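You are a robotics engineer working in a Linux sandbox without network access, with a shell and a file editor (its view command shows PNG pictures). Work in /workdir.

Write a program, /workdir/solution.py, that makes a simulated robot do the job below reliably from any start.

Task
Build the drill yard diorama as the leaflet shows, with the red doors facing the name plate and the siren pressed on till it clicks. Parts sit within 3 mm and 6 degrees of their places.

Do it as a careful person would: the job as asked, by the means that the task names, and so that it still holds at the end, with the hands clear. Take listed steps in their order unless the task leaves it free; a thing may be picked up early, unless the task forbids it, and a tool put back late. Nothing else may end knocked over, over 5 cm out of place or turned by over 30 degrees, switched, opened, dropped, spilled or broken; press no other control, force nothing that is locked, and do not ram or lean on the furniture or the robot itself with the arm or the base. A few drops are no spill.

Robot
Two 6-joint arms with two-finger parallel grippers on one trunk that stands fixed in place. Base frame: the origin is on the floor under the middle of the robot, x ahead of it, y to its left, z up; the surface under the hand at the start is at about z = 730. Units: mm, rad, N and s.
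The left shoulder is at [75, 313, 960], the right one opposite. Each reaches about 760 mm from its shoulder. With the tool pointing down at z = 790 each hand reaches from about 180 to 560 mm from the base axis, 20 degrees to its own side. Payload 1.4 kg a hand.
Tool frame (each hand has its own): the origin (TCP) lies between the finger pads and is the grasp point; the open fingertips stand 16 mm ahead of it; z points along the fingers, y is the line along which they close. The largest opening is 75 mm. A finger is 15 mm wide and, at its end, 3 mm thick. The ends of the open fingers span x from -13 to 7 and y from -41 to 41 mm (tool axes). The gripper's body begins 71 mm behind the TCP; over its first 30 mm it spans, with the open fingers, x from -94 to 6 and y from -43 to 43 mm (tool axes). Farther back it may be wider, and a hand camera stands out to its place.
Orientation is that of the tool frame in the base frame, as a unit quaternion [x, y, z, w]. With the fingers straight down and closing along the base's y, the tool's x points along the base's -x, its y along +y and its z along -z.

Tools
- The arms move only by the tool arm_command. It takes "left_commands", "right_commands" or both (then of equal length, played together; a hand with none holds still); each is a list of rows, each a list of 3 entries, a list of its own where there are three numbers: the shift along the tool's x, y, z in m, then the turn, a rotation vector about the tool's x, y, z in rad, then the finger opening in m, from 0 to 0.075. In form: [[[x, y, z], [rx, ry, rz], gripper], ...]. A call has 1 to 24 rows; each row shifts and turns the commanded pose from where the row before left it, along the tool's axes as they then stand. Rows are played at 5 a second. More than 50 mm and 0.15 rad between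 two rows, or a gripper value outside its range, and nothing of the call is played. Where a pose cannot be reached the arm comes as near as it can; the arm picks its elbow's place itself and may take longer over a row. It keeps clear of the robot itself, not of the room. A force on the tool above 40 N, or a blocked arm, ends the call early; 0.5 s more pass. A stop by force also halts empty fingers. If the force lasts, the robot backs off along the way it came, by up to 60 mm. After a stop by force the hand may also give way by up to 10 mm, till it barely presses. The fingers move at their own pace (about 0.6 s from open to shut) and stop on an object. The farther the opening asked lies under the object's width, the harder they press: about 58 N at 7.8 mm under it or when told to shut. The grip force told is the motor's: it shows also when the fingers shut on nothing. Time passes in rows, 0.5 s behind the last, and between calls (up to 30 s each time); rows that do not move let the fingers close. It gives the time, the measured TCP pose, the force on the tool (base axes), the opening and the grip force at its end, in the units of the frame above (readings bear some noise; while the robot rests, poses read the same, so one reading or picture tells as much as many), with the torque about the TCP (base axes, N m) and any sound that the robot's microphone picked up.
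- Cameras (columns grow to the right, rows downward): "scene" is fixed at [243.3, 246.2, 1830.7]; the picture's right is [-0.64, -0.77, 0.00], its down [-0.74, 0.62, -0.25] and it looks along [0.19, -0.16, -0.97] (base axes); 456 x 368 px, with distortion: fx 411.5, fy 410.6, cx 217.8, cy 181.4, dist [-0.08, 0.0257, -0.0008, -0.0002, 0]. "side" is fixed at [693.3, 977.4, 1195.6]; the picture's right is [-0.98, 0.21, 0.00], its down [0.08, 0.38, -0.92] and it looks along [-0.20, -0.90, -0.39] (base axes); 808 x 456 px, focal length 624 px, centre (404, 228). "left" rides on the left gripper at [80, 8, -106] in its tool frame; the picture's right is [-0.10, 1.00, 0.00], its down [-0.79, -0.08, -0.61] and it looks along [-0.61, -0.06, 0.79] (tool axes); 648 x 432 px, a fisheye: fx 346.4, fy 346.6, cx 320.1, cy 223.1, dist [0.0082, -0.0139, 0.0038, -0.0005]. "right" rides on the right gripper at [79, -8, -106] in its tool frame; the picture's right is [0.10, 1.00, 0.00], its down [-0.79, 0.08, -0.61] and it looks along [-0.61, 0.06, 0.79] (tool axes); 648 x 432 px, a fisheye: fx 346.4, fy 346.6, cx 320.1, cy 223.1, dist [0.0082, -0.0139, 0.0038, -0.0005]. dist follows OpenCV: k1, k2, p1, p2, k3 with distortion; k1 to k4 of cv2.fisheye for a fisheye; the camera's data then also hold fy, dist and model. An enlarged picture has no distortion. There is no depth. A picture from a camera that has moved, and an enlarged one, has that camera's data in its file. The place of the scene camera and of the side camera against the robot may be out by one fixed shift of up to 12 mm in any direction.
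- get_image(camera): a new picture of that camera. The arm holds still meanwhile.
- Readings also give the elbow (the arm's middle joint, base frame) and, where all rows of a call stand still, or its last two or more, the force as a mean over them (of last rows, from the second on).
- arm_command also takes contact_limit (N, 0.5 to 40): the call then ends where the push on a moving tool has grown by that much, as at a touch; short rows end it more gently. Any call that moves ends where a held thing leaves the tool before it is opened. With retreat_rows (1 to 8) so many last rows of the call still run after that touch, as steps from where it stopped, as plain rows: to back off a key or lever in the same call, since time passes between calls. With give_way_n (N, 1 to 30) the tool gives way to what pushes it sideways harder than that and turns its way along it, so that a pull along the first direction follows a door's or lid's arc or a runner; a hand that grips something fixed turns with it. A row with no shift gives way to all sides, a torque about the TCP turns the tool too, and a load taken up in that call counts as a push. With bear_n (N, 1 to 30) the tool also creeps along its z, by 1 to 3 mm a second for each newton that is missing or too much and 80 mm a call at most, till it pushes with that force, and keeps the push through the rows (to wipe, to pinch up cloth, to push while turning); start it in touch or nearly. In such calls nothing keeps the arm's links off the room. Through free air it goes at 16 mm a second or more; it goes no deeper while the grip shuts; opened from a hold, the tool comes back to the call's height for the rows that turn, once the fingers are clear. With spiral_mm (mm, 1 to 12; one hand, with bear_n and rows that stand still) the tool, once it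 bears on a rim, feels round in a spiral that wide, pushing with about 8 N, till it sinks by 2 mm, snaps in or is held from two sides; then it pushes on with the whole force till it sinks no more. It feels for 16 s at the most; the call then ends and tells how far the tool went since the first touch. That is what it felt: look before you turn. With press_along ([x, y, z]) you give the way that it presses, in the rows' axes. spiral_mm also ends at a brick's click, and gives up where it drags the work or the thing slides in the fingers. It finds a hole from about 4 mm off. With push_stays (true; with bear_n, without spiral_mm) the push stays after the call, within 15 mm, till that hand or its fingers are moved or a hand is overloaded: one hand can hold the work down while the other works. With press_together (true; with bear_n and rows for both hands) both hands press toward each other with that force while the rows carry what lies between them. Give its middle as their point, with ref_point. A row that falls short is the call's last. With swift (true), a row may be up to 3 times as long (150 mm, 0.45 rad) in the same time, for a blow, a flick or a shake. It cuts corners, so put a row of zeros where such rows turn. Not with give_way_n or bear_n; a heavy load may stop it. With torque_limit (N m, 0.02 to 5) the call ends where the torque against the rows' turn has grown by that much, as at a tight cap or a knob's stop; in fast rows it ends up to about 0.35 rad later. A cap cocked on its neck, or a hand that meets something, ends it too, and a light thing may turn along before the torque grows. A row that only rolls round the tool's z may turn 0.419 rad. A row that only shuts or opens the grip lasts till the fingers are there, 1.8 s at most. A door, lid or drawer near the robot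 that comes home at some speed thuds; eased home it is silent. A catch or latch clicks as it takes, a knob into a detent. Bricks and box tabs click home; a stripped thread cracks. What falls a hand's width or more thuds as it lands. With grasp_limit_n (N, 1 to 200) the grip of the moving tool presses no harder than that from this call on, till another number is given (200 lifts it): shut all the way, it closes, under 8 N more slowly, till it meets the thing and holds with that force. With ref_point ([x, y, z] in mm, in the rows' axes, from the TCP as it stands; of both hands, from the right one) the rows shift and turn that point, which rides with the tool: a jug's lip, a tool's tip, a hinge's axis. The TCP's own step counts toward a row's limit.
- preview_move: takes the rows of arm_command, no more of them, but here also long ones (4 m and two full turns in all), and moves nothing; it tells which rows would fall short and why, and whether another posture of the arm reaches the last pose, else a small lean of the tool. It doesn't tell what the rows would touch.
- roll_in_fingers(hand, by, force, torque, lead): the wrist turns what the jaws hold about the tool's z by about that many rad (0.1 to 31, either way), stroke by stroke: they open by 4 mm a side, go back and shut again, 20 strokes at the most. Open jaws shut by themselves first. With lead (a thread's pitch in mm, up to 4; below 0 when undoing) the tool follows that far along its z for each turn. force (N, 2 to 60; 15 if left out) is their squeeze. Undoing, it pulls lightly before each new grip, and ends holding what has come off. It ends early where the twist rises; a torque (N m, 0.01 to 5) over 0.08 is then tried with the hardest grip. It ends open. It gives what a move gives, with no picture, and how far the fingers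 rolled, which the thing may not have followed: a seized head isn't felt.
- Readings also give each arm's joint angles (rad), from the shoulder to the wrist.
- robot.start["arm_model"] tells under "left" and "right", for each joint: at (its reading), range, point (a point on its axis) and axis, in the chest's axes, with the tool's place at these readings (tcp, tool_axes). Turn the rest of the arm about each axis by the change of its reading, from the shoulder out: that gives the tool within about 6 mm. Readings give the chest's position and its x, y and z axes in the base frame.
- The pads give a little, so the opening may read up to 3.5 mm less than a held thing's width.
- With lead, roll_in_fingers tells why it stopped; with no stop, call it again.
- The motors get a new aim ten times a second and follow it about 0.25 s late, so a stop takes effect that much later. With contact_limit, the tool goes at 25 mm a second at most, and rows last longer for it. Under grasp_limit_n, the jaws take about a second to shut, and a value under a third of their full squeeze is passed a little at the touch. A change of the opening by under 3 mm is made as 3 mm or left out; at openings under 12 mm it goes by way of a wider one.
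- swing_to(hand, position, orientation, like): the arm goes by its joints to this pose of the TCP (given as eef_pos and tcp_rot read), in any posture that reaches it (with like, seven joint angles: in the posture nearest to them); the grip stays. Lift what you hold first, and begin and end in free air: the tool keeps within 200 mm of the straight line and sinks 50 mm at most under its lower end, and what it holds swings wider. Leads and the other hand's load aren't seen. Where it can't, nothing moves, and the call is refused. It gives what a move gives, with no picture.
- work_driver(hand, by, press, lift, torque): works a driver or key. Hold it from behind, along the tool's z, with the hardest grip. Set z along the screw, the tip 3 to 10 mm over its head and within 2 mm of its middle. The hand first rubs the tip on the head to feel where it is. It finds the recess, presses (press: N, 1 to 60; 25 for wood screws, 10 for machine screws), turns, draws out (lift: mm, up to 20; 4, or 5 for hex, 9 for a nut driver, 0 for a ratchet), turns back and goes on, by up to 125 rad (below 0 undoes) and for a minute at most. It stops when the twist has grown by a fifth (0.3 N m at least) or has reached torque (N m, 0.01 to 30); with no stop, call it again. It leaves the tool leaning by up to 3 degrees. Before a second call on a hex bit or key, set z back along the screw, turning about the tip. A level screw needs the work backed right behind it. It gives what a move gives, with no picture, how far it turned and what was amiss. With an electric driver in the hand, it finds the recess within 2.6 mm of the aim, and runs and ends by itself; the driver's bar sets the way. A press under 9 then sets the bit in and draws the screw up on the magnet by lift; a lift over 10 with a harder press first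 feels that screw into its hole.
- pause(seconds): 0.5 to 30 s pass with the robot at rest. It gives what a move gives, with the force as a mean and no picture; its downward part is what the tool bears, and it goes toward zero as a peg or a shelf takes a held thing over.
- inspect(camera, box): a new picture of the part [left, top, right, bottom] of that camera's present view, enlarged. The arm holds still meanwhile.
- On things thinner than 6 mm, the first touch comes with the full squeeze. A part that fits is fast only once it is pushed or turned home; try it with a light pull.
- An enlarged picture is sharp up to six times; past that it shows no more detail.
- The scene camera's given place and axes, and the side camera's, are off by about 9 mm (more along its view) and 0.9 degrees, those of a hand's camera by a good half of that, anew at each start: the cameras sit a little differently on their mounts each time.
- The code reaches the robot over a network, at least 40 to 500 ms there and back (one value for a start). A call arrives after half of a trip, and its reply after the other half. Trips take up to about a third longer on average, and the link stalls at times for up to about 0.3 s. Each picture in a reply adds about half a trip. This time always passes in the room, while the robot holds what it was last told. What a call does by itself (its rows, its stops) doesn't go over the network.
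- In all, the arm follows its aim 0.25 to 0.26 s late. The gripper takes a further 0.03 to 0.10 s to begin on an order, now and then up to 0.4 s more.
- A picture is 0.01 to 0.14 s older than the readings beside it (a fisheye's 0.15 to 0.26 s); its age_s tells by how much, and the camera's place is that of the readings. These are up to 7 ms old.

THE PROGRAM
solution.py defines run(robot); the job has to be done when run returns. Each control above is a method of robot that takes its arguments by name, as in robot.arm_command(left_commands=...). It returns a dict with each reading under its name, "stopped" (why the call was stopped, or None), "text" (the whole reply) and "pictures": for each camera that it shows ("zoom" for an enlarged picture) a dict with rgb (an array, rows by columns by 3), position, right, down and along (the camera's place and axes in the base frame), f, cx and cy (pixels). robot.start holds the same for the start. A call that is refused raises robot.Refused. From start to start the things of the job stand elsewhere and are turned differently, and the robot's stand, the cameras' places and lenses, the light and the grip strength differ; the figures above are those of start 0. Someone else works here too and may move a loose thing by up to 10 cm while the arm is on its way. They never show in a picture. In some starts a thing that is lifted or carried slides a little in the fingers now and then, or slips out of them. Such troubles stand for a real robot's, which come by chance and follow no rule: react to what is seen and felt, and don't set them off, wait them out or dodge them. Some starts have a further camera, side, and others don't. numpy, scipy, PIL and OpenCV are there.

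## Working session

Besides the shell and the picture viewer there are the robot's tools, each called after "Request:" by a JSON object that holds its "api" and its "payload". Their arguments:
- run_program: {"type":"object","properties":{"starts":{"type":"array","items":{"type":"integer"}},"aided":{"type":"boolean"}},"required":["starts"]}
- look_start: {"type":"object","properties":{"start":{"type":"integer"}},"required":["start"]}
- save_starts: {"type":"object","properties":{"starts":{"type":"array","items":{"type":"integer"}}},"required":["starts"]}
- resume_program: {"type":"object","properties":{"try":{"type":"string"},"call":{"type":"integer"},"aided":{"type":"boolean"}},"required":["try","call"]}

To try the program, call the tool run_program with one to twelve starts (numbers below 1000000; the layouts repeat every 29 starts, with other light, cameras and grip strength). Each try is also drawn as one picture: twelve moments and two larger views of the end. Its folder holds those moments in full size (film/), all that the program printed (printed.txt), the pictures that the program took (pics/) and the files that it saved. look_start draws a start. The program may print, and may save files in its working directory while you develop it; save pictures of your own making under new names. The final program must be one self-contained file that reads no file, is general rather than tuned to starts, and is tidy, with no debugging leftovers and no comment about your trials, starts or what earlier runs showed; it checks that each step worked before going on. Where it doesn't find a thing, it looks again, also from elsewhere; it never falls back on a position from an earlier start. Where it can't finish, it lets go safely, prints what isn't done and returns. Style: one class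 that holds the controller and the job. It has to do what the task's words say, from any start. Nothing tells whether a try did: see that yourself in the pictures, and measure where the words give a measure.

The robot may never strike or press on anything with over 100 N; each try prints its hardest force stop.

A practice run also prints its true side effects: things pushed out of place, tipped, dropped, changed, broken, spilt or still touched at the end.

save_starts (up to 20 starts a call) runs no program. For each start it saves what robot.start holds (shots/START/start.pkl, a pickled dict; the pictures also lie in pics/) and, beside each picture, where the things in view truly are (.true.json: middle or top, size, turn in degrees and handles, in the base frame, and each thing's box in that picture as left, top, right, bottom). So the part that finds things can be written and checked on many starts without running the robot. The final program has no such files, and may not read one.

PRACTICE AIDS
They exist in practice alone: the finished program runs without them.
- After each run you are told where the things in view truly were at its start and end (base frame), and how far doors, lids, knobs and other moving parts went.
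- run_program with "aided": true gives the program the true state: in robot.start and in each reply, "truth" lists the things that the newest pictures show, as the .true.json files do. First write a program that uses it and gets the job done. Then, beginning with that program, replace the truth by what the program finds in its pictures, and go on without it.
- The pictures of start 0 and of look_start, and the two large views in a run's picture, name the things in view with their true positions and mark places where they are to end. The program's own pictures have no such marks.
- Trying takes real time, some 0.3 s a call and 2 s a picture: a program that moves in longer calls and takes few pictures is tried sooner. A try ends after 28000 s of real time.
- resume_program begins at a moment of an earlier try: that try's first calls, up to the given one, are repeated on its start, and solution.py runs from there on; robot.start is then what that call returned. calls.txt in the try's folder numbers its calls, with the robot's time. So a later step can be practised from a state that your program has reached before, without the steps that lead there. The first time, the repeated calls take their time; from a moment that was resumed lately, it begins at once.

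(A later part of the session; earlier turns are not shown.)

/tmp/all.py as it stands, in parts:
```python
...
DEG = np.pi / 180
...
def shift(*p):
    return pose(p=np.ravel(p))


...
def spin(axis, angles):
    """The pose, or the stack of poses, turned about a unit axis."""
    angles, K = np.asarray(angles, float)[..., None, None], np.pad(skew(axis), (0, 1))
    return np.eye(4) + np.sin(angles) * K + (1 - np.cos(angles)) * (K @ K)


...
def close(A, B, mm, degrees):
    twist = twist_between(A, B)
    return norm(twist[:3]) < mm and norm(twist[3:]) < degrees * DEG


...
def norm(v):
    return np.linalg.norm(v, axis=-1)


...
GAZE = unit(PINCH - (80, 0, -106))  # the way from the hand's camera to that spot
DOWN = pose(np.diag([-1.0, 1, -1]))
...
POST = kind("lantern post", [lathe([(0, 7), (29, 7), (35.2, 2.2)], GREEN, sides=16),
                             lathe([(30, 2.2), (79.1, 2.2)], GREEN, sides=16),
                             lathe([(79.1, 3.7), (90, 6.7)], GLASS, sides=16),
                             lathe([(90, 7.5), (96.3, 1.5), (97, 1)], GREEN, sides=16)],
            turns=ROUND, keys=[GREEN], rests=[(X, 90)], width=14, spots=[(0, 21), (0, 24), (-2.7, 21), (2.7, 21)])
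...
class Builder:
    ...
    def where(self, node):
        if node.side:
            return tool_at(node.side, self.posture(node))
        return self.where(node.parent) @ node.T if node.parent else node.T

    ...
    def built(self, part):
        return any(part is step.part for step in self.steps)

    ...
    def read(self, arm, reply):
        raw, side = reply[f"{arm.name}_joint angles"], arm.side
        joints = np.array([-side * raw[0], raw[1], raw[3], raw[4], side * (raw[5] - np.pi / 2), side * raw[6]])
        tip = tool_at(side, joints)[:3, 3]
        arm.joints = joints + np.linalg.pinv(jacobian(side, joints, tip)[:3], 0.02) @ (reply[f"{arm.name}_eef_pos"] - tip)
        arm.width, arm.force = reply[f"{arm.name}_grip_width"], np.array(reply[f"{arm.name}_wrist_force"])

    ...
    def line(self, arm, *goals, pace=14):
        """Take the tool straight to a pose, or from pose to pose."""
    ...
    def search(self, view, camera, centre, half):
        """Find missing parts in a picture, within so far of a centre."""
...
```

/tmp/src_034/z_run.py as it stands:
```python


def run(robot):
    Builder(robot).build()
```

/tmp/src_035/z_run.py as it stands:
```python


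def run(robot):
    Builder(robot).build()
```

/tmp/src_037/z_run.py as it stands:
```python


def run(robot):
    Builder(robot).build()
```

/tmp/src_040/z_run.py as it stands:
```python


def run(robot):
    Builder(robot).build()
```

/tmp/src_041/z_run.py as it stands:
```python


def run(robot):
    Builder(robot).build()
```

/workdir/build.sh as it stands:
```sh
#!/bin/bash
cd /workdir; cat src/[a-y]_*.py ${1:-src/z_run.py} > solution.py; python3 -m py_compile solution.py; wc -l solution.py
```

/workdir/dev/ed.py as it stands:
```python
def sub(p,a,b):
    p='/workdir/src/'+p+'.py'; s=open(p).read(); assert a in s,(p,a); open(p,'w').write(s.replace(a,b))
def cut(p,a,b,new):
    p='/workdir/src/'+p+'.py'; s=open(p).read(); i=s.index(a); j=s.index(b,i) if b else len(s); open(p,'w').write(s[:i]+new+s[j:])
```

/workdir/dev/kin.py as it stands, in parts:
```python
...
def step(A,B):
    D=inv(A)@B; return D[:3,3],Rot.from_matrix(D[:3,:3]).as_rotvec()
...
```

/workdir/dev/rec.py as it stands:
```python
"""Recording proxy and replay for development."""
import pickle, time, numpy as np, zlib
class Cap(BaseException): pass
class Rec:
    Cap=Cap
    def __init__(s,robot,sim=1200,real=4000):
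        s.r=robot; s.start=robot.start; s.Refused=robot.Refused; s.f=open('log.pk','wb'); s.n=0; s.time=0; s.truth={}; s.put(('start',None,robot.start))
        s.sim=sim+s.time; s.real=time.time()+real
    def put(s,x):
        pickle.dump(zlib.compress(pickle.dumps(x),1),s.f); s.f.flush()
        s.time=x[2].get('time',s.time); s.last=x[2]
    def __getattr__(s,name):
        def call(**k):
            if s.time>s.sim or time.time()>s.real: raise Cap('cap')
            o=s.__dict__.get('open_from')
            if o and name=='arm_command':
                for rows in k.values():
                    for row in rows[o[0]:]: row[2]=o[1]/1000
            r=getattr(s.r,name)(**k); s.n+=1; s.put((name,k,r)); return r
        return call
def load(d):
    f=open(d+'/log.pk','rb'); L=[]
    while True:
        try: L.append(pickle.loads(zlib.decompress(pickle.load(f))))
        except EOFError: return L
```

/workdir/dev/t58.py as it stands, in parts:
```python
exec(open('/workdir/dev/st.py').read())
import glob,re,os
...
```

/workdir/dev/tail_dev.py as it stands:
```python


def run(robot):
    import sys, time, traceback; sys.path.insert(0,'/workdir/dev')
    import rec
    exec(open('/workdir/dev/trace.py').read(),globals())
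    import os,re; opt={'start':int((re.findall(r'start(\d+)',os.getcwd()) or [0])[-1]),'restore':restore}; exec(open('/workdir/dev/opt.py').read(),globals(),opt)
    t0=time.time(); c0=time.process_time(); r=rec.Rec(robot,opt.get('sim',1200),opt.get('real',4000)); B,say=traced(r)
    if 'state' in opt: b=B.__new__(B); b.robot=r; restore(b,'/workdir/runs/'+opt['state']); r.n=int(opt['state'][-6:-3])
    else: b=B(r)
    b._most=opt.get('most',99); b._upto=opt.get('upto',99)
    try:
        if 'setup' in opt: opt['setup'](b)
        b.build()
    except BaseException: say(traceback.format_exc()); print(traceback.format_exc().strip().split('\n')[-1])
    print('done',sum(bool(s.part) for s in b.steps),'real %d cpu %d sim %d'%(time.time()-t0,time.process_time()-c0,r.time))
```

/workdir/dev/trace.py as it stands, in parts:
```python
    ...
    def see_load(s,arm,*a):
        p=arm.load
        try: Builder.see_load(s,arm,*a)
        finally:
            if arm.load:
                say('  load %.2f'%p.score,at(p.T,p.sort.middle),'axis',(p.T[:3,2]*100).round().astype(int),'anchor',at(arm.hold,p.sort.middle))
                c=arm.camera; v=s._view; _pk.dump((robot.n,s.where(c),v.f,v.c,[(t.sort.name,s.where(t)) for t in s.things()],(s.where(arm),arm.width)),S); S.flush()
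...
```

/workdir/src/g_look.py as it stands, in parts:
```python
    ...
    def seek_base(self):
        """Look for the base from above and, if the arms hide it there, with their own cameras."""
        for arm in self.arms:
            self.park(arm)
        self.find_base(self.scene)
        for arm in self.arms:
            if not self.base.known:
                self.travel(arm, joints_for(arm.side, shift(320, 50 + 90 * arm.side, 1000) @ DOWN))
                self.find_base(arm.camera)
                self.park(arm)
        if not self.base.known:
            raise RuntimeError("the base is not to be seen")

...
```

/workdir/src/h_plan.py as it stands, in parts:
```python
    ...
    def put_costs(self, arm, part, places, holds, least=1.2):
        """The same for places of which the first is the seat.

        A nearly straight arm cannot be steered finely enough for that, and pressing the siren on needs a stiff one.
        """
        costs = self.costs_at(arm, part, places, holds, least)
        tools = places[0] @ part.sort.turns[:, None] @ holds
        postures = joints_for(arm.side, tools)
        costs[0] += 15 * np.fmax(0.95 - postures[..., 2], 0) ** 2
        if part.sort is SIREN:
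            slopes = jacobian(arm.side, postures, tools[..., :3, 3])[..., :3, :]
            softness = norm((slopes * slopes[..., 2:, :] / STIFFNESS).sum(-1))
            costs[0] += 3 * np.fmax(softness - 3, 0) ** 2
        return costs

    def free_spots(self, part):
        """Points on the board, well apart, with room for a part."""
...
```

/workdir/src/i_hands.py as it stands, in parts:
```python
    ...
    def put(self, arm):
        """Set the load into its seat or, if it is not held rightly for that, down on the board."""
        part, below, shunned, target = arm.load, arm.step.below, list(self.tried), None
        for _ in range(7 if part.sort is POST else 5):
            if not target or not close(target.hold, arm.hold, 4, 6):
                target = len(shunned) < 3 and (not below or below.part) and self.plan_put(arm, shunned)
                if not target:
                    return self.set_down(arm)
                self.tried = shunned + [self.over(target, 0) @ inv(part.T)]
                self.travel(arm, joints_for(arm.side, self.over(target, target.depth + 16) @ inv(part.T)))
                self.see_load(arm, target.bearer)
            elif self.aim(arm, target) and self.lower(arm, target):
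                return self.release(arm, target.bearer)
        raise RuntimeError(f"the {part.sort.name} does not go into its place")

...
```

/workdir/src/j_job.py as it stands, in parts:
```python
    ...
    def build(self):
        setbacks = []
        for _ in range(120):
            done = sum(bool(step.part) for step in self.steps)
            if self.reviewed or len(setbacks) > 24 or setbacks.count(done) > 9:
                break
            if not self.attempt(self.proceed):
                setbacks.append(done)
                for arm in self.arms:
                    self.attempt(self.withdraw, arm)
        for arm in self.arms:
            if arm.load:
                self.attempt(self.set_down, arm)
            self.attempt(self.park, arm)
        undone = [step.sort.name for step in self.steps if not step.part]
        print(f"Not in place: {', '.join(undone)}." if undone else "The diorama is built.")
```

```bash
cd /workdir; cat > /tmp/e.py <<'EOF'
import sys; sys.path.insert(0,'/workdir/dev')
from ed import *
sub('i_hands',"""            if not target or not close(target.hold, arm.hold, 4, 6):
                target = len""","""            if not target or not close(target.hold, arm.hold, 4, 6):
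                if target:  # it has shifted in the fingers and may be inside its seat, which it must not drag along
                    self.line(arm, shift(0, 0, target.depth + 10) @ self.where(arm))
                    self.see_load(arm)
                target = len""")
sub('h_plan',"""        A nearly straight arm cannot be steered finely enough for that, and pressing the siren on needs a stiff one.
""","""        A nearly straight arm cannot be steered finely enough for that, pressing the siren on needs a stiff one,
        and a post's socket is hard to hit when it is seen edge on.
""")
sub('h_plan',"""            costs[0] += 3 * np.fmax(softness - 3, 0) ** 2
""","""            costs[0] += 3 * np.fmax(softness - 3, 0) ** 2
        if part.sort is POST:
            costs[places[:, 2, 2] > 0.9] += 30 * np.maximum(tools[..., 2, :3] @ GAZE + 0.25, 0)
""")
sub('g_look',"shift(320, 50 + 90 * arm.side, 1000) @ DOWN","shift(300, 50 + 90 * arm.side, 1000) @ spin(Y, -10 * DEG) @ DOWN")
sub('j_job',"""        undone = [step.sort.name for step in self.steps if not step.part]
        print(f"Not in place: {', '.join(undone)}." if undone else "The diorama is built.")
""","""        undone = ", ".join(step.sort.name for step in self.steps if not step.part) or "none"
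        print("The diorama is built." if self.reviewed else
              f"Not finished. Still to be placed: {undone}. Whether the other parts still sit is not confirmed.")
""")
EOF
python3 /tmp/e.py; grep -n "pick lantern" runs/034_start267/trace.txt runs/034_start263/trace.txt runs/034_start276/trace.txt | cut -c1-90; sed -n '/^def traced/,$p' dev/trace.py | grep -n "_drop\|_toss\|_tilt" | cut -c1-200
```

```text
runs/034_start267/trace.txt:349:253   385  pick lantern post lantern post
runs/034_start267/trace.txt:350:253   385   plan_pick lantern post lantern post 
runs/034_start267/trace.txt:434:312   455  pick lantern post lantern post
runs/034_start267/trace.txt:435:312   455   plan_pick lantern post lantern post 
runs/034_start267/trace.txt:440:315   465  pick lantern post lantern post
runs/034_start267/trace.txt:441:315   465   plan_pick lantern post lantern post 
runs/034_start263/trace.txt:345:241   324  pick lantern post lantern post
runs/034_start263/trace.txt:346:241   324   plan_pick lantern post lantern post 
runs/034_start263/trace.txt:349:243   330   plan_pick lantern post lantern post 
runs/034_start263/trace.txt:411:289   384  pick lantern post lantern post
runs/034_start263/trace.txt:412:289   384   plan_pick lantern post lantern post 
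runs/034_start276/trace.txt:320:233   368  pick lantern post lantern post
runs/034_start276/trace.txt:321:233   368   plan_pick lantern post lantern post 
runs/034_start276/trace.txt:373:271   425  pick lantern post lantern post
runs/034_start276/trace.txt:374:271   425   plan_pick lantern post lantern post 
runs/034_start276/trace.txt:379:274   436  pick lantern post lantern post
runs/034_start276/trace.txt:380:274   436   plan_pick lantern post lantern post 
61:        p=arm.load; hz=getattr(s,'_drop',{}).get(p and p.sort.name,0)
85:        p=arm.load; hz=getattr(s,'_toss',{}).get(p.sort.name,0)
93:                    U=shift(q-c)@about(c,np.r_[0,0,0,axis*_rng.uniform(*getattr(s,'_tilt',(55,80)))*DEG])@T; j=joints_for(arm.side,U@inv(p.T))
```

```bash
cd /workdir; diff -r /tmp/src_041 src | grep '^[<>]' | cut -c1-150; cat > dev/opt.py <<'EOF'
sim=1900; real=6000; most=14
state='034_start%d/state_%03d.pk'%(start,{267:253,263:241,276:233}[start])
def setup(b):
    old=b.lower; done=[]
    def lower(arm,target):
        ok=old(arm,target)
        if ok and target.depth and not any(p is arm.load for p in done):
            done.append(arm.load); target.hold=shift(9,0,0)@target.hold; print('provoked'); return False
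        return ok
    b.lower=lower
EOF
./build.sh dev/tail_dev.py
```

```text
<                 self.travel(arm, joints_for(arm.side, shift(320, 50 + 90 * arm.side, 1000) @ DOWN))
>                 self.travel(arm, joints_for(arm.side, shift(300, 50 + 90 * arm.side, 1000) @ spin(Y, -10 * DEG) @ DOWN))
<         A nearly straight arm cannot be steered finely enough for that, and pressing the siren on needs a stiff one.
>         A nearly straight arm cannot be steered finely enough for that, pressing the siren on needs a stiff one,
>         and a post's socket is hard to hit when it is seen edge on.
>         if part.sort is POST:
>             costs[places[:, 2, 2] > 0.9] += 30 * np.maximum(tools[..., 2, :3] @ GAZE + 0.25, 0)
>                 if target:  # it has shifted in the fingers and may be inside its seat, which it must not drag along
>                     self.line(arm, shift(0, 0, target.depth + 10) @ self.where(arm))
>                     self.see_load(arm)
<         undone = [step.sort.name for step in self.steps if not step.part]
<         print(f"Not in place: {', '.join(undone)}." if undone else "The diorama is built.")
>         undone = ", ".join(step.sort.name for step in self.steps if not step.part) or "none"
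>         print("The diorama is built." if self.reviewed else
>               f"Not finished. Still to be placed: {undone}. Whether the other parts still sit is not confirmed.")
2087 solution.py
```

Request:
{"api": "resume_program", "payload": {"try": "034_start267", "call": 253}}

```text
start 267: the program ran to its end; ended at 641 s after 171 calls; force stops 0; side effects: none; picture: runs/043_start267/film.png
truly, at the start (base frame, mm): tower ground storey middle [287.0, 235.0, 766.0], turned 18.0 degrees; tower window storey middle [605.0, 243.0, 768.0], turned -156.0 degrees; tower window storey middle [562.0, 397.0, 768.0], turned -32.0 degrees; tower roof deck middle [350.0, 355.0, 754.0], turned 27.0 degrees; model pump house middle [619.0, 138.0, 767.0], turned 62.0 degrees; pump house roof middle [475.0, -97.0, 752.0], turned -80.0 degrees; model water butt middle [395.0, -274.0, 758.0], turned 42.0 degrees; model lantern post middle [492.0, -217.0, 787.0], turned -90.0 degrees; model lantern post middle [552.0, -217.0, 787.0], turned -90.0 degrees; model siren middle [366.0, -129.0, 748.0], turned 28.0 degrees; diorama base middle [462.0, 103.0, 750.0], turned -90.0 degrees; diorama project board middle [462.0, 103.0, 739.0], turned -90.0 degrees
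truly, at the end (base frame, mm): tower ground storey middle [486.0, 175.0, 782.0], turned -90.0 degrees; tower window storey middle [486.0, 175.0, 832.0], turned 90.0 degrees; tower window storey middle [486.0, 175.0, 882.0], turned 0.0 degrees; tower roof deck middle [487.0, 174.0, 918.0], turned 90.0 degrees; model pump house middle [488.0, 75.0, 781.0], turned -90.0 degrees; pump house roof middle [489.0, 76.0, 814.0], turned -90.0 degrees; model water butt middle [496.0, -1.0, 772.0], turned -78.0 degrees; model lantern post middle [416.0, 211.0, 792.0], turned -61.0 degrees; model lantern post middle [416.0, -5.0, 792.0], turned 150.0 degrees; model siren middle [487.0, 174.0, 936.0], turned 60.0 degrees
Setback: the right arm was stopped: stopped in row 13 (right hand): the held thing left th
provoked
provoked
The diorama is built.
done 10 real 479 cpu 56 sim 641
```

Request:
{"api": "resume_program", "payload": {"try": "034_start276", "call": 233}}

```text
start 276: the program ran to its end; ended at 696 s after 209 calls; force stops 0; side effects: none; picture: runs/044_start276/film.png
truly, at the start (base frame, mm): tower ground storey middle [288.0, 118.0, 768.0], turned 63.0 degrees; tower window storey middle [507.0, 377.0, 768.0], turned 148.0 degrees; tower window storey middle [563.0, 216.0, 768.0], turned -140.0 degrees; tower roof deck middle [293.0, 284.0, 754.0], turned 59.0 degrees; model pump house middle [600.0, -294.0, 764.0], turned -160.0 degrees; pump house roof middle [434.0, -207.0, 752.0], turned 9.0 degrees; model water butt middle [340.0, -393.0, 749.0], turned 52.0 degrees; model lantern post middle [442.0, -317.0, 787.0], turned -90.0 degrees; model lantern post middle [502.0, -317.0, 787.0], turned -90.0 degrees; model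 siren middle [317.0, -190.0, 748.0], turned 140.0 degrees; diorama base middle [412.0, 3.0, 750.0], turned -90.0 degrees; diorama project board middle [412.0, 3.0, 739.0], turned -90.0 degrees
truly, at the end (base frame, mm): tower ground storey middle [436.0, 75.0, 782.0], turned -90.0 degrees; tower window storey middle [436.0, 74.0, 882.0], turned -180.0 degrees; tower window storey middle [436.0, 75.0, 832.0], turned -180.0 degrees; tower roof deck middle [436.0, 74.0, 918.0], turned 1.0 degrees; model pump house middle [438.0, -25.0, 781.0], turned -90.0 degrees; pump house roof middle [438.0, -24.0, 814.0], turned 90.0 degrees; model water butt middle [446.0, -101.0, 772.0], turned -99.0 degrees; model lantern post middle [366.0, 111.0, 792.0], turned -59.0 degrees; model lantern post middle [366.0, -105.0, 792.0], turned 178.0 degrees; model siren middle [436.0, 74.0, 936.0], turned -139.0 degrees; diorama base middle [412.0, 3.0, 750.0], turned -90.0 degrees; diorama project board middle [412.0, 3.0, 739.0], turned -90.0 degrees
Setback: the lantern post is not where it was
provoked
Setback: the right arm was stopped: stopped in row 24 (right hand): the held thing left th
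provoked
The diorama is built.
done 10 real 733 cpu 65 sim 695
```

```bash
cd /workdir; for r in 043_start267 044_start276; do grep " -> \|SEATED lant\|!!\|lower \|release\|found" runs/$r/trace.txt | cut -c1-92 | sed 's/  */ /g' | head -34; echo; done; rm -rf /tmp/src_044; cp -r src /tmp/src_044
```

```text
253 386 -> right at [ 494.3 -217.1 729.7] pinch [-0. 0. 24.] tilt 44 
259 400 grip 0 -> 13.0
262 402 -> base [418.1 211.1 735.6] tilt 47
271 413 lower right 
284 438 !! RuntimeError('the right arm was stopped: stopped in row 13 (right hand): the 
285 439 grip 35 -> 35.0
288 446 found ('lantern post', [446, -93, 739], -0.02)
288 446 -> right at [397.5 -94.8 739.4] pinch [ 0. 2.7 21. ] tilt 2 
293 461 grip 0 -> 13.0
296 462 -> board [386.4 64.3 740. ] tilt 2
303 477 lower right 
306 480 release right board
308 483 grip 34 -> 33.8
310 484 -> left at [386.9 66.3 738.7] pinch [ 0. 2.7 21. ] tilt 44 
318 509 grip 0 -> 12.7
321 510 -> base [418.2 212. 736. ] tilt 44
333 526 lower left 
342 535 -> base [417.4 212. 735.8] tilt 44
351 543 lower left 
357 549 release left base
359 553 grip 34 -> 33.6
361 555 SEATED lantern post
361 555 -> right at [ 553.9 -216.7 729.3] pinch [ 0. 0. 24.] tilt 15 
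370 575 grip 0 -> 13.2
373 577 -> base [417.5 -4.1 735.9] tilt 15
383 592 lower right 
392 601 -> base [417.6 -3.9 736. ] tilt 15
404 610 lower right 
410 616 release right base
412 619 grip 34 -> 34.1
414 622 SEATED lantern post
419 634 SEATED lantern post
420 634 SEATED lantern post

233 369 -> right at [ 431.9 -324.4 731.5] pinch [ 0. 0. 24.] tilt 37 
239 384 grip 0 -> 12.9
242 385 -> base [360.5 105.6 737.5] tilt 40
258 406 lower right 
272 435 release right board
274 438 grip 34 -> 33.9
276 440 !! RuntimeError('the lantern post is not where it was')
279 447 found ('lantern post', [370, -228, 740], 0.0)
279 447 -> right at [ 335.3 -193.9 740.3] pinch [ 0. 2.7 21. ] tilt 5 
285 462 grip 0 -> 12.9
288 464 -> board [ 283.2 -214.7 741.5] tilt 2
294 478 lower right 
297 481 release right board
299 485 grip 34 -> 33.9
301 487 -> left at [ 281. -213.8 739.6] pinch [ 0. 2.7 21. ] tilt 45 
309 512 grip 0 -> 12.6
312 514 -> base [360.4 106.6 737.5] tilt 44
324 530 lower left 
333 540 -> base [359.9 106.4 737.6] tilt 44
348 554 lower left 
354 561 release left base
356 564 grip 34 -> 33.6
358 567 SEATED lantern post
358 567 -> right at [ 491.2 -324.2 730.2] pinch [ 0. 0. 24.] tilt 15 
365 584 grip 0 -> 12.6
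368 586 -> base [ 357.4 -109.5 737.5] tilt 14
369 593 !! RuntimeError('the right arm was stopped: stopped in row 24 (right hand): the 
370 595 grip 35 -> 35.1
373 599 found ('lantern post', [394, -251, 739], 0.02)
373 599 -> right at [ 440.9 -238.7 738.1] pinch [ 0. 2.7 21. ] tilt 44 
380 619 grip 0 -> 12.6
383 621 -> base [ 357.4 -109.5 737.4] tilt 45
395 636 lower right 
404 645 -> base [ 357.5 -109.2 737.4] tilt 45
```

```bash
cd /workdir; awk '$1>=262 && $1<=284' runs/043_start267/trace.txt | cut -c1-140 | sed 's/  */ /g'; echo; awk '$1>=252 && $1<=272' runs/044_start276/trace.txt | cut -c1-140 | sed 's/  */ /g'
```

```text
262 402 see right 
262 402 load 0.31 [-13.2 0.4 -6.2] axis [-74 -1 -68] anchor [-13.8 -0. -5.4]
262 402 put right
262 402 plan_put right 
262 402 -> base [418.1 211.1 735.6] tilt 47
264 408 see right base 0.46/247 0.8mm 0.3d; NO window 0.51/15 0.1mm 0.0d
265 408 see right base 0.51/244 0.1mm 0.1d; NO roof 0.51/82 0.1mm 0.0d; NO window 0.52/15 0.1mm 0.0d
265 408 load 0.27 [-11.6 0.5 -6.1] axis [-72 0 -69] anchor [-13.2 0.4 -6.2]
265 408 aim right 
267 411 see right base 0.49/247 2.2mm 0.1d; NO window 0.60/20 0.1mm 0.0d
268 411 see right base 0.52/243 0.2mm 0.0d; NO pump h 0.29/81 0.1mm 0.0d; NO roof 0.55/74 0.0mm 0.0d; NO window 0.51/20 0.1mm 0.0d
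268 411 load 0.28 [-11.5 0.4 -6.3] axis [-73 0 -69] anchor [-13.2 0.4 -6.2]
268 411 miss [ 2.6 -3.4 -2.3] [-0.2 0. 0. ] 8.7 step [ 0 6 0 0 -20 0]
270 413 see right base 0.48/246 0.5mm 0.2d; NO window 0.36/13 0.1mm 0.0d
271 413 see right base 0.52/246 0.1mm 0.0d
271 413 load 0.26 [-12.2 0.5 -5.7] axis [-74 0 -67] anchor [-13.2 0.4 -6.2]
271 413 miss [ 0.4 -0.8 -1. ] [ 0.6 -0.2 -0. ] 1.8 step [ 0 0 0 0 -4 0]
271 413 lower right 
273 416 see right base 0.44/245 0.8mm 0.1d
274 416 see right base 0.50/247 0.0mm 0.0d
274 416 load 0.26 [-12.5 0.5 -5.6] axis [-74 0 -68] anchor [-13.2 0.4 -6.2]
274 416 misfit [-0.1 0.3 12.3] 1.1d
274 416 miss [ 0.6 -0.1 -15. ] [ 1. -0.4 -0. ] 18.7 step [ 0 0 69 -87 -3 0]
276 420 see right base 0.44/249 1.0mm 0.1d
277 420 see right base 0.51/245 0.0mm 0.0d; NO pump h 0.28/89 0.1mm 0.0d; NO roof 0.52/97 0.1mm 0.0d
277 420 load 0.17 [-14.1 0.6 -3.8] axis [-84 0 -54] anchor [-14.1 0.4 -3.8]
277 420 misfit [ 0.5 0.6 12.7] 6.7d
277 420 miss [ -3.8 -1.7 -14.1] [ 1.8 -6.4 -0. ] 19.2 step [ 31 -58 231 -245 -90 19]
279 424 see right base 0.38/242 2.9mm 0.3d
280 424 see right base 0.46/234 0.1mm 0.0d; NO pump h 0.26/87 0.1mm 0.0d; NO roof 0.60/99 0.0mm 0.0d
280 424 load 0.16 [-14.9 0.8 -2.2] axis [-90 2 -44] anchor [-14.9 0.4 -2.2]
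280 424 misfit [-0.1 0.2 12.9] 5.8d
282 428 see right base 0.52/246 1.1mm 0.2d
283 428 see right base 0.58/222 0.1mm 0.0d; NO pump h 0.41/21 0.1mm 0.0d; NO roof 0.65/44 0.0mm 0.0d
283 428 load 0.18 [-13.6 0.6 -3.1] axis [-89 1 -45] anchor [-14.9 0.4 -2.2]
283 428 plan_put right 
283 428 set_down right
284 438 lose lantern post
284 438 !! RuntimeError('the right arm was stopped: stopped in row 13 (right hand): the held thing left the tool; the commanded pose is 
284 438 withdraw left
284 438 withdraw right

252 401 see right base 0.53/245 0.1mm 0.1d
252 401 load 0.24 [-12.4 0.5 -6.8] axis [-66 -1 -75] anchor [-12.1 0.5 -7. ]
252 401 miss [ 0.3 -1.2 -1.4] [-0.2 1.5 0. ] 2.3 step [ 0 4 0 0 -4 4]
254 404 see right base 0.44/239 0.6mm 0.2d
255 404 see right base 0.53/241 0.1mm 0.0d
255 404 load 0.23 [-12.3 0.5 -7.1] axis [-65 -2 -76] anchor [-12.1 0.5 -7. ]
255 404 miss [0.2 0.8 0.6] [ 0.8 2.1 -0. ] 2.0 step [ 0 0 0 0 0 -7]
257 406 see right base 0.43/238 0.3mm 0.1d
258 406 see right base 0.53/241 0.0mm 0.0d
258 406 load 0.23 [-12.2 0.5 -7.2] axis [-64 -2 -77] anchor [-12.1 0.5 -7. ]
258 406 miss [0.1 0.5 0.8] [ 0.7 2.5 -0. ] 1.9 step [0 0 0 0 0 0]
258 406 lower right 
260 410 see right base 0.42/238 0.8mm 0.1d
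261 410 see right base 0.52/243 0.0mm 0.0d
261 410 load 0.24 [-13.1 0.6 -6.3] axis [-68 -1 -73] anchor [-12.1 0.5 -7. ]
261 410 misfit [ 0.2 0.4 11.7] 0.3d
261 410 miss [ 0.6 -0.7 -14.6] [-0.1 -0.3 0. ] 18.3 step [ 0 0 60 -70 -5 6]
262 414 F [0.2 1.5 4.9] [361.9 107.2 784.7]
263 414 see right base 0.41/234 1.4mm 0.1d
264 414 see right base 0.50/242 0.0mm 0.1d
264 414 load 0.18 [-14.2 1. -5.9] axis [-75 1 -66] anchor [-14.2 0.5 -5.9]
264 414 misfit [ 0.2 0.4 12.7] 3.1d
264 414 miss [ -2.5 0.7 -14.2] [-0.7 -3. 0. ] 18.2 step [ 23 0 75 -72 -49 -30]
266 418 see right base 0.36/227 1.7mm 0.2d
267 418 see right base 0.48/242 0.1mm 0.0d
267 418 load 0.12 [-14.5 0.4 -6.2] axis [-81 0 -58] anchor [-14.5 0.5 -6.2]
267 418 misfit [ 2.7 -0.1 11. ] 3.1d
269 422 see right base 0.43/240 2.2mm 0.1d
270 422 see right base 0.58/244 0.1mm 0.0d
270 422 load 0.12 [-13.3 0.5 -7.9] axis [-85 0 -52] anchor [-14.5 0.5 -6.2]
270 422 plan_put right 
270 422 set_down right
272 435 release right board
```

```bash
cd /workdir
cat > dev/t59.py <<'EOF'
import sys,glob,re,os,pickle; sys.path.insert(0,'/workdir/dev')
import rec,numpy as np
nums=lambda s:[float(x) for x in re.findall(r'-?\d+\.?\d*',s)]
rows=[]
for d in sorted(glob.glob('/workdir/runs/0[234]*')):
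    if int(d[14:17])<20 or not os.path.exists(d+'/trace.txt'): continue
    L=open(d+'/trace.txt').read().split('\n'); kind=tgt=None; ev=[]
    for i,l in enumerate(L):
        m=re.search(r'\d  pick (\S+)',l)
        if m: kind=m.group(1)
        if re.search(r'\d +-> (base|board)',l): tgt=l.split('->')[1].split('[')[0].strip()
        if re.search(r'\d +lower ',l) and kind=='lantern' and tgt=='base':
            seq=[]; ok=False
            for x in L[i+1:]:
                if re.search(r'\d +(release|aim|plan_put|!!|lower|set_down) ',x+' '): ok='release' in x; break
                if ' misfit ' in x: seq.append([nums(x.split('misfit')[1])[2],None])
                if ' miss ' in x and seq: seq[-1][1]=nums(x.split('miss')[1])[:2]
            if seq: ev.append((int(l.split()[0]),seq,ok))
    if not ev: continue
    try: G=rec.load(d)
    except Exception: continue
    off=int(L[0].split()[0]) if int(L[0].split()[0])>30 else 0
    for n,seq,ok in ev:
        k=n-off
        while k>0 and G[k][0]!='get_image': k-=1
        p=list(G[k][2]['pictures'].values())[0]
        rows.append((d[14:],n,np.array(p['along']),seq,ok))
pickle.dump(rows,open('/tmp/rows.pk','wb'))
for name,f in (('level',lambda g:g>-.45),('steep',lambda g:g<=-.45)):
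    R=[r for r in rows if f(r[2][2])]
    for lo,hi in ((-9,8),(8,9),(9,10),(10,11),(11,12),(12,13),(13,30)):
        s=[r for r in R if lo<=r[3][0][0]<hi]
        if s: print(name,'first height',(lo,hi),'home',sum(r[4] for r in s),'of',len(s),' entered after one push',sum(len(r[3])>1 and r[3][1][0]<8 for r in s))
    a=[np.dot(r[3][0][1],r[2][:2])/np.linalg.norm(r[2][:2]) for r in R if r[4] and r[3][0][1] and r[3][0][0]<10]
    print(name,'along-ray miss when inside: n',len(a),'mean %.2f sd %.2f'%(np.mean(a),np.std(a)))
EOF
timeout 570 python3 dev/t59.py
```

```text
level first height (8, 9) home 1 of 1  entered after one push 1
level first height (9, 10) home 2 of 2  entered after one push 2
level first height (10, 11) home 4 of 4  entered after one push 4
level first height (11, 12) home 10 of 14  entered after one push 9
level first height (12, 13) home 11 of 18  entered after one push 11
level first height (13, 30) home 4 of 16  entered after one push 4
level along-ray miss when inside: n 3 mean -0.56 sd 0.25
steep first height (-9, 8) home 7 of 7  entered after one push 7
steep first height (8, 9) home 2 of 2  entered after one push 2
steep first height (9, 10) home 6 of 6  entered after one push 6
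steep first height (10, 11) home 12 of 15  entered after one push 14
steep first height (11, 12) home 10 of 13  entered after one push 12
steep first height (12, 13) home 1 of 5  entered after one push 1
steep first height (13, 30) home 1 of 1  entered after one push 1
steep along-ray miss when inside: n 15 mean 0.36 sd 0.38
```

```bash
cd /workdir; ls; cat build.sh; cat dev/opt.py; diff -rq src /tmp/src_044; wc -l src/*.py; ls runs | tail -8
```

```text
__pycache__
build.sh
dev
pics
runs
shots
solution.py
src
start0
#!/bin/bash
cd /workdir; cat src/[a-y]_*.py ${1:-src/z_run.py} > solution.py; python3 -m py_compile solution.py; wc -l solution.py
sim=1900; real=6000; most=14
state='034_start%d/state_%03d.pk'%(start,{267:253,263:241,276:233}[start])
def setup(b):
    old=b.lower; done=[]
    def lower(arm,target):
        ok=old(arm,target)
        if ok and target.depth and not any(p is arm.load for p in done):
            done.append(arm.load); target.hold=shift(9,0,0)@target.hold; print('provoked'); return False
        return ok
    b.lower=lower
   100 src/a_geom.py
    56 src/b_shapes.py
   190 src/b_things.py
   313 src/c_vision.py
   185 src/d_arm.py
   129 src/e_belief.py
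   210 src/f_motion.py
   370 src/g_look.py
   162 src/h_plan.py
   257 src/i_hands.py
    99 src/j_job.py
     4 src/z_run.py
  2075 total
042_start424
042_start425
042_start426
042_start427
042_start428
042_start434
043_start267
044_start276
```

```bash
cd /workdir; cat src/i_hands.py
```

```text
    # ------------------------------------------------------------ handling

    def backed(self, part, tool):
        """The tool's pose, in a part's frame, drawn back till the fingertips are clear of the part."""
        return tool @ shift(0, 0, -min(34 - at(inv(tool), part.sort.corners)[:, 2].min(), 65))

    def pick(self, part, step):
        sort = part.sort
        shunned = list(self.tried)
        if len(shunned) > 2 and self.where(part)[2, 2] < 0.9:  # it lies awkwardly, and may lie better elsewhere
            self.tried = []
            return self.shove(part, step)
        for _ in range(3):
            plan, planned = self.plan_pick(part, step, shunned), self.where(part)
            if not plan:
                return self.shove(part, step)
            arm, take, hold = plan
            self.tried = shunned + [planned @ take]
            self.travel(arm, joints_for(arm.side, planned @ self.backed(part, take)), opening_for(sort))
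            self.check(arm, part)
            if part.sort is not sort:
                raise RuntimeError(f"that is no {sort.name}")
            if self.seated(part, step):
                return
            if close(planned, self.where(part), 8, 8) and np.isfinite(
                    self.costs_at(arm, part, self.where(part)[None], take[None], 0.5)[0, 0, 0]):
                break
        else:
            raise RuntimeError(f"the {sort.name} is hard to get at")
        self.line(arm, self.where(part) @ self.backed(part, take), shift(0, 0, 1) @ self.where(part) @ take)
        self.loosen(part, 1, 1.5)
        there = self.look(arm.camera, part)[1][0]
        if not (there or shunned and part.known and not part.absent):  # in the hand's shadow it may show only faintly
            raise RuntimeError(f"the {sort.name} is not between the fingers")
        for left in (3, 2, 1, 0):
            turns, miss = self.nudge(arm, self.where(arm) @ shift(PINCH), self.where(part) @ take @ shift(PINCH),
                                     (1.2, 1 + take[2, 3] / 30, 2, 2))
            if miss > 12 or miss > 5 and not left:
                raise RuntimeError(f"the fingers do not get round the {sort.name}")
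            if miss < 1.6 or not (left and turns.any()):
                break
            self.follow(arm, self.posture(arm) + turns, pace=8)
        self.grip(arm, 0, grasp_limit_n=CARRYING_GRIP)
        askew = not np.allclose(take, hold)
        if not -4.5 < arm.width - sort.width < 7 + 6 * askew:
            raise RuntimeError(f"the fingers have not met the {sort.name}")
        pinned = sort is SIREN and sits(sort, self.where(part), self.seat(step))
        arm.load, arm.step, arm.hold = part, step, pinched(inv(self.where(arm)) @ self.where(part) @ take) @ inv(hold)
        self.move_node(part, self.where(arm) @ arm.hold, spread(0.01, 0.001), arm)
        if pinned:  # lifting it could take the deck along
            self.press(arm)
            return self.release(arm, self.bearer(step))
        self.line(arm, shift(0, 0, 24) @ self.where(arm))
        part.clicked, part.presses, arm.bias, arm.misses, self.tried = False, 0, np.zeros(3), 0, []
        self.see_load(arm, None, spread(5, 7) if askew else spread(1, 2))
        arm.hold = part.T

    def shove(self, part, step):
        """Push a part that no hand can take, with the tip of the shut fingers."""
        part.shoved += 1
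        if part.shoved > 5:
            raise RuntimeError(f"no hand can take the {part.sort.name} to its place")
        if part.sort is POST and self.where(part)[2, 2] > 0.97:  # in its socket it must not be pushed, so find it anew
            self.lose(part)
            raise RuntimeError(f"no hand gets at the {part.sort.name}")
        arm, tools, push = self.plan_shove(part, step)
        planned = self.where(part)
        self.travel(arm, joints_for(arm.side, tools[0]), 0)
        self.check(arm, part)
        if close(planned, self.where(part), 8, 8):
            moved = shift((self.where(part) - planned)[:3, 3])
            above, start, end = moved @ tools
            self.line(arm, above, start)
            self.line(arm, end, pace=6)
            self.move_node(part, moved @ push.place, spread((6, 6, 2), (3, 3, 9)), self.board)
            back = shift(-10 * push.way) @ end
            self.line(arm, back, shift(0, 0, 30) @ back)
            self.grip(arm, 75 * (self.gaps(arm, self.posture(arm)[None], hand_balls(0, 75), self.obstacles())[0] > 8))
            self.check(arm, part)

    def fit_load(self, view, arm, hold, doubt):
        """Fit the load from one way of lying in the fingers, out of which it may have slid down or swung."""
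        sort, tool = arm.load.sort, self.where(arm)
        T, pivot, aside = tool @ hold, at(tool, PINCH), unit(np.cross(tool[:3, 1], Z))
        axes, ray = np.c_[aside, tool[:3, 1], np.cross(aside, tool[:3, 1])], unit(at(T, sort.middle) - view.T[:3, 3])
        swing = np.clip(6.7 * (1 - (ray @ T[:3, 2]) ** 2), 0.4, 2) if sort.round else 5
        prior = doubt + spread((0.6, 0.35, 3), (1, swing, 1), axes)
        pull = np.linalg.inv(prior[:3, :3])
        prior[:3, :3] += sort.round * 36 * np.outer(ray, ray)
        found = self.rate(view, sort, T, self.scenery(arm.camera, arm.load), pivot, prior, shade=1.1)
        if sort.round:  # its size in the picture tells its distance only roughly
            farther, roughly = ray @ pull @ (at(found.T @ inv(T), pivot) - pivot) / (ray @ pull @ ray), 2.8 if sort is SIREN else 1
            found.T = shift(-ray * np.clip(farther, -roughly, roughly)) @ found.T
        found.T = inv(tool) @ alike(sort, found.T, T)
        return found

    def see_load(self, arm, bearer=None, doubt=0):
        """Find how the load lies in the fingers now, and where its bearer is."""
        part, beside = arm.load, [self.base, bearer or self.base]
        view, there = self.look(arm.camera, *beside)
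        if part.sort.round:
            view = self.look(arm.camera, *beside, points=self.around(part, 16))[0]
        found = self.fit_load(view, arm, arm.hold, doubt)
        if found.score < 0.7 * part.score or not close(found.T, arm.hold, 3, 8):
            down = -Z @ self.where(arm)[:3, :3] * (1, 0, 1)
            slips = [shift(down * drop) @ about(PINCH, np.r_[0, 0, 0, Y * swing * DEG]) @ arm.hold for drop, swing in SLIPS]
            best = max((self.fit_load(view, arm, way, 0) for way in (found.T, *slips)), key=lambda guess: guess.merit)
            end_on = part.sort.round * max(abs(GAZE @ arm.hold[:3, 2]) - 0.85, 0)
            found = best if best.merit > (1.4 + 4 * end_on) * found.merit else found
            if found.score < 0.04:
                raise RuntimeError(f"the {part.sort.name} is not to be seen in the fingers")
            arm.hold = pinched(found.T @ inv(arm.hold)) @ arm.hold
        part.T, part.score = shift(arm.bias) @ found.T, found.score
        if bearer and bearer is not self.board and not (bearer.known and any(there)):
            self.base.known = there[0]
            raise RuntimeError(f"the place for the {part.sort.name} is not to be seen")

    def put(self, arm):
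        """Set the load into its seat or, if it is not held rightly for that, down on the board."""
        part, below, shunned, target = arm.load, arm.step.below, list(self.tried), None
        for _ in range(7 if part.sort is POST else 5):
            if not target or not close(target.hold, arm.hold, 4, 6):
                if target:  # it has shifted in the fingers and may be inside its seat, which it must not drag along
                    self.line(arm, shift(0, 0, target.depth + 10) @ self.where(arm))
                    self.see_load(arm)
                target = len(shunned) < 3 and (not below or below.part) and self.plan_put(arm, shunned)
                if not target:
                    return self.set_down(arm)
                self.tried = shunned + [self.over(target, 0) @ inv(part.T)]
                self.travel(arm, joints_for(arm.side, self.over(target, target.depth + 16) @ inv(part.T)))
                self.see_load(arm, target.bearer)
            elif self.aim(arm, target) and self.lower(arm, target):
                return self.release(arm, target.bearer)
        raise RuntimeError(f"the {part.sort.name} does not go into its place")

    def over(self, target, height):
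        return shift(0, 0, height) @ self.where(target.bearer) @ target.site

    def aim(self, arm, target):
        """Bring the load to hover where the lifting joint alone will lower it into the mouth of its seat.

        Returns whether it still lies in the fingers as the target was planned for.
        """
        part = arm.load

        def hover():
            mouth = self.over(target, target.depth)
            way = self.sinking(arm, mouth[:3, 3])[1]
            return shift(-HOVER * way) @ alike(part.sort, mouth, self.where(part)), way

        self.line(arm, hover()[0] @ inv(part.T))
        for left in range(6, -1, -1):
            self.see_load(arm, target.bearer)
            if not close(target.hold, arm.hold, 4, 6):
                return False
            goal, way = hover()
            turns, miss = self.nudge(arm, self.where(part), goal, (target.play / 3, 2, 1.4, 1.1), way)
            if miss < 2.2 - 0.08 * left or not (left and turns.any()):
                return True
            self.follow(arm, self.posture(arm) + turns, pace=8)

    def lower(self, arm, target):
        """Let the load down and push it home. Returns whether it is home."""
        part = arm.load
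        drop = self.where(part)[2, 3] - self.over(target, target.depth)[2, 3] + 4
        self.follow(arm, self.posture(arm) + drop * self.sinking(arm, self.where(part)[:3, 3])[0], pace=4, free=False)
        for left, most in ((2, 2), (1, 3.2), (0, 2 + target.depth / 3 if target.depth else 12)):
            self.see_load(arm, target.bearer)
            T, seat = self.where(part), self.over(target, 0)
            if part.sort.round and target.depth:  # its distance from the camera is not known exactly
                ray = unit(T[:3, 3] - self.where(arm.camera)[:3, 3])
                level = ray[:2] @ ray[:2] + 1e-6
                T = shift(ray * np.clip(ray[:2] @ (seat - T)[:2, 3] / level, -4 * level, 4 * level)) @ T
            aside, above, askew = misfit(part.sort, T, seat)
            aside -= 2 * (part.sort is POST and above < target.depth / 2)  # it can only be so low inside its socket
            if part.sort is SIREN and target.depth:
                if aside < target.play + 0.8 and -2 < above < target.depth - 2.8:
                    return self.press(arm)
            elif aside < target.play + 0.6 and above < most and askew < (5 if target.depth else 12):
                part.T = inv(self.where(arm)) @ T
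                return True
            if aside > target.play + 0.3 or not left:
                if left < 2:
                    self.second_guess(arm, target)
                return False
            goal = alike(part.sort, self.over(target, -2.5), self.where(part))
            turns, _ = self.nudge(arm, self.where(part), goal, (0.8, 0.8, 1.2, 1.5))
            self.follow(arm, self.posture(arm) + turns, pace=4, free=False)

    def second_guess(self, arm, target):
        """A load that was well aimed and has come down on the rim is not quite where it seems to be.

        The height of a round one tells its distance from the camera. If that was not it, try each side in turn.
        """
        down = -self.where(arm)[2, :3]
        high = self.where(arm.load)[2, 3] - self.over(target, target.depth + 0.5)[2, 3]
        if arm.load.sort.round and abs(high) < 5:
            arm.bias += GAZE * np.clip(0.7 * high / max(GAZE @ down, 0.3), -3, 3)
        last, now = SEARCH[np.array([max(arm.misses - 1, 0), arm.misses]) % len(SEARCH)]
        arm.bias += (now - last) @ [unit(np.cross(Y, down)), Y]
        arm.misses += 1

    def press(self, arm):
        """Push the load straight down, harder and harder, till it clicks. Returns whether it has stayed on its pin."""
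        part = arm.load
        part.presses += 1
        self.grip(arm, 0, grasp_limit_n=PRESSING_GRIP)
        rest, start = arm.joints + arm.sag, self.where(part)[:3, 3]
        yielding = -jacobian(arm.side, self.posture(arm), start)[2] / STIFFNESS
        for force in range(5, 48, 3):
            if not self.attempt(self.send, arm, [rest + force * yielding] * 2) or part.clicked or arm.force[2] > 36:
                break
            moved = self.where(part)[:3, 3] - start
            if norm(moved[:2]) > 3 + force / 8 or moved[2] < -6 - force / 6:
                self.send(arm, [rest] * 2)
                return False
        return True

    def release(self, arm, bearer):
        part = arm.load
        self.ease(arm)
        T, tool = self.where(part), inv(part.T)
        self.grip(arm, opening_for(part.sort))
        self.move_node(part, T, spread(1.5, 2), bearer)
        arm.load, self.tried = None, []
        part.stops.append(T)
        self.line(arm, self.where(part) @ self.backed(part, tool))
        self.check(arm, part)

    def withdraw(self, arm):
        """After a setback: write off a load that has gone, and get the hand into free air."""
        if arm.load and arm.width < 3:
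            self.lose(arm.load)
        if not arm.load and arm.opening < 30:
            self.grip(arm, min(75, max(arm.width + 20, 35)))
        if np.abs(arm.joints - PARKED[arm.name]).max() > 0.1 and self.where(arm)[2, 3] < TABLE_Z + 280:
            back = joints_for(arm.side, shift(0, 0, 4) @ self.where(arm) @ shift(0, 0, -40))
            if not arm.load and np.isfinite(strain(back - self.offsets(arm))):
                self.follow(arm, back, 14)
            else:
                self.rise(arm, 25)

    def set_down(self, arm):
        """Give a load up: lay it on a free spot of the board, in one of its rests or else leaning as it is held."""
        part = arm.load
        leaning = [landed(part.sort.corners, self.where(part))]
        for height, rests in itertools.product((0, 6, 14), (part.sort.rests[part.sort is POST:], leaning)):
            places = shift(0, 0, height) @ np.array(self.rests_for(part, rests))
            tools = places[:, None] @ part.sort.turns @ inv(part.T)
            costs = self.costs_at(arm, part, places, inv(part.T)[None], 0)[..., 0] - 2 * places[:, None, 2, 2]
            if np.isfinite(costs.min()):
                self.tried.append(tools.reshape(-1, 4, 4)[(costs + self.shunning(tools, self.tried)).argmin()])
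                self.travel(arm, joints_for(arm.side, shift(0, 0, 24) @ self.tried[-1]))
                self.line(arm, self.tried[-1])
                return self.release(arm, self.board)
        raise RuntimeError(f"there is no place for the {part.sort.name}")
```

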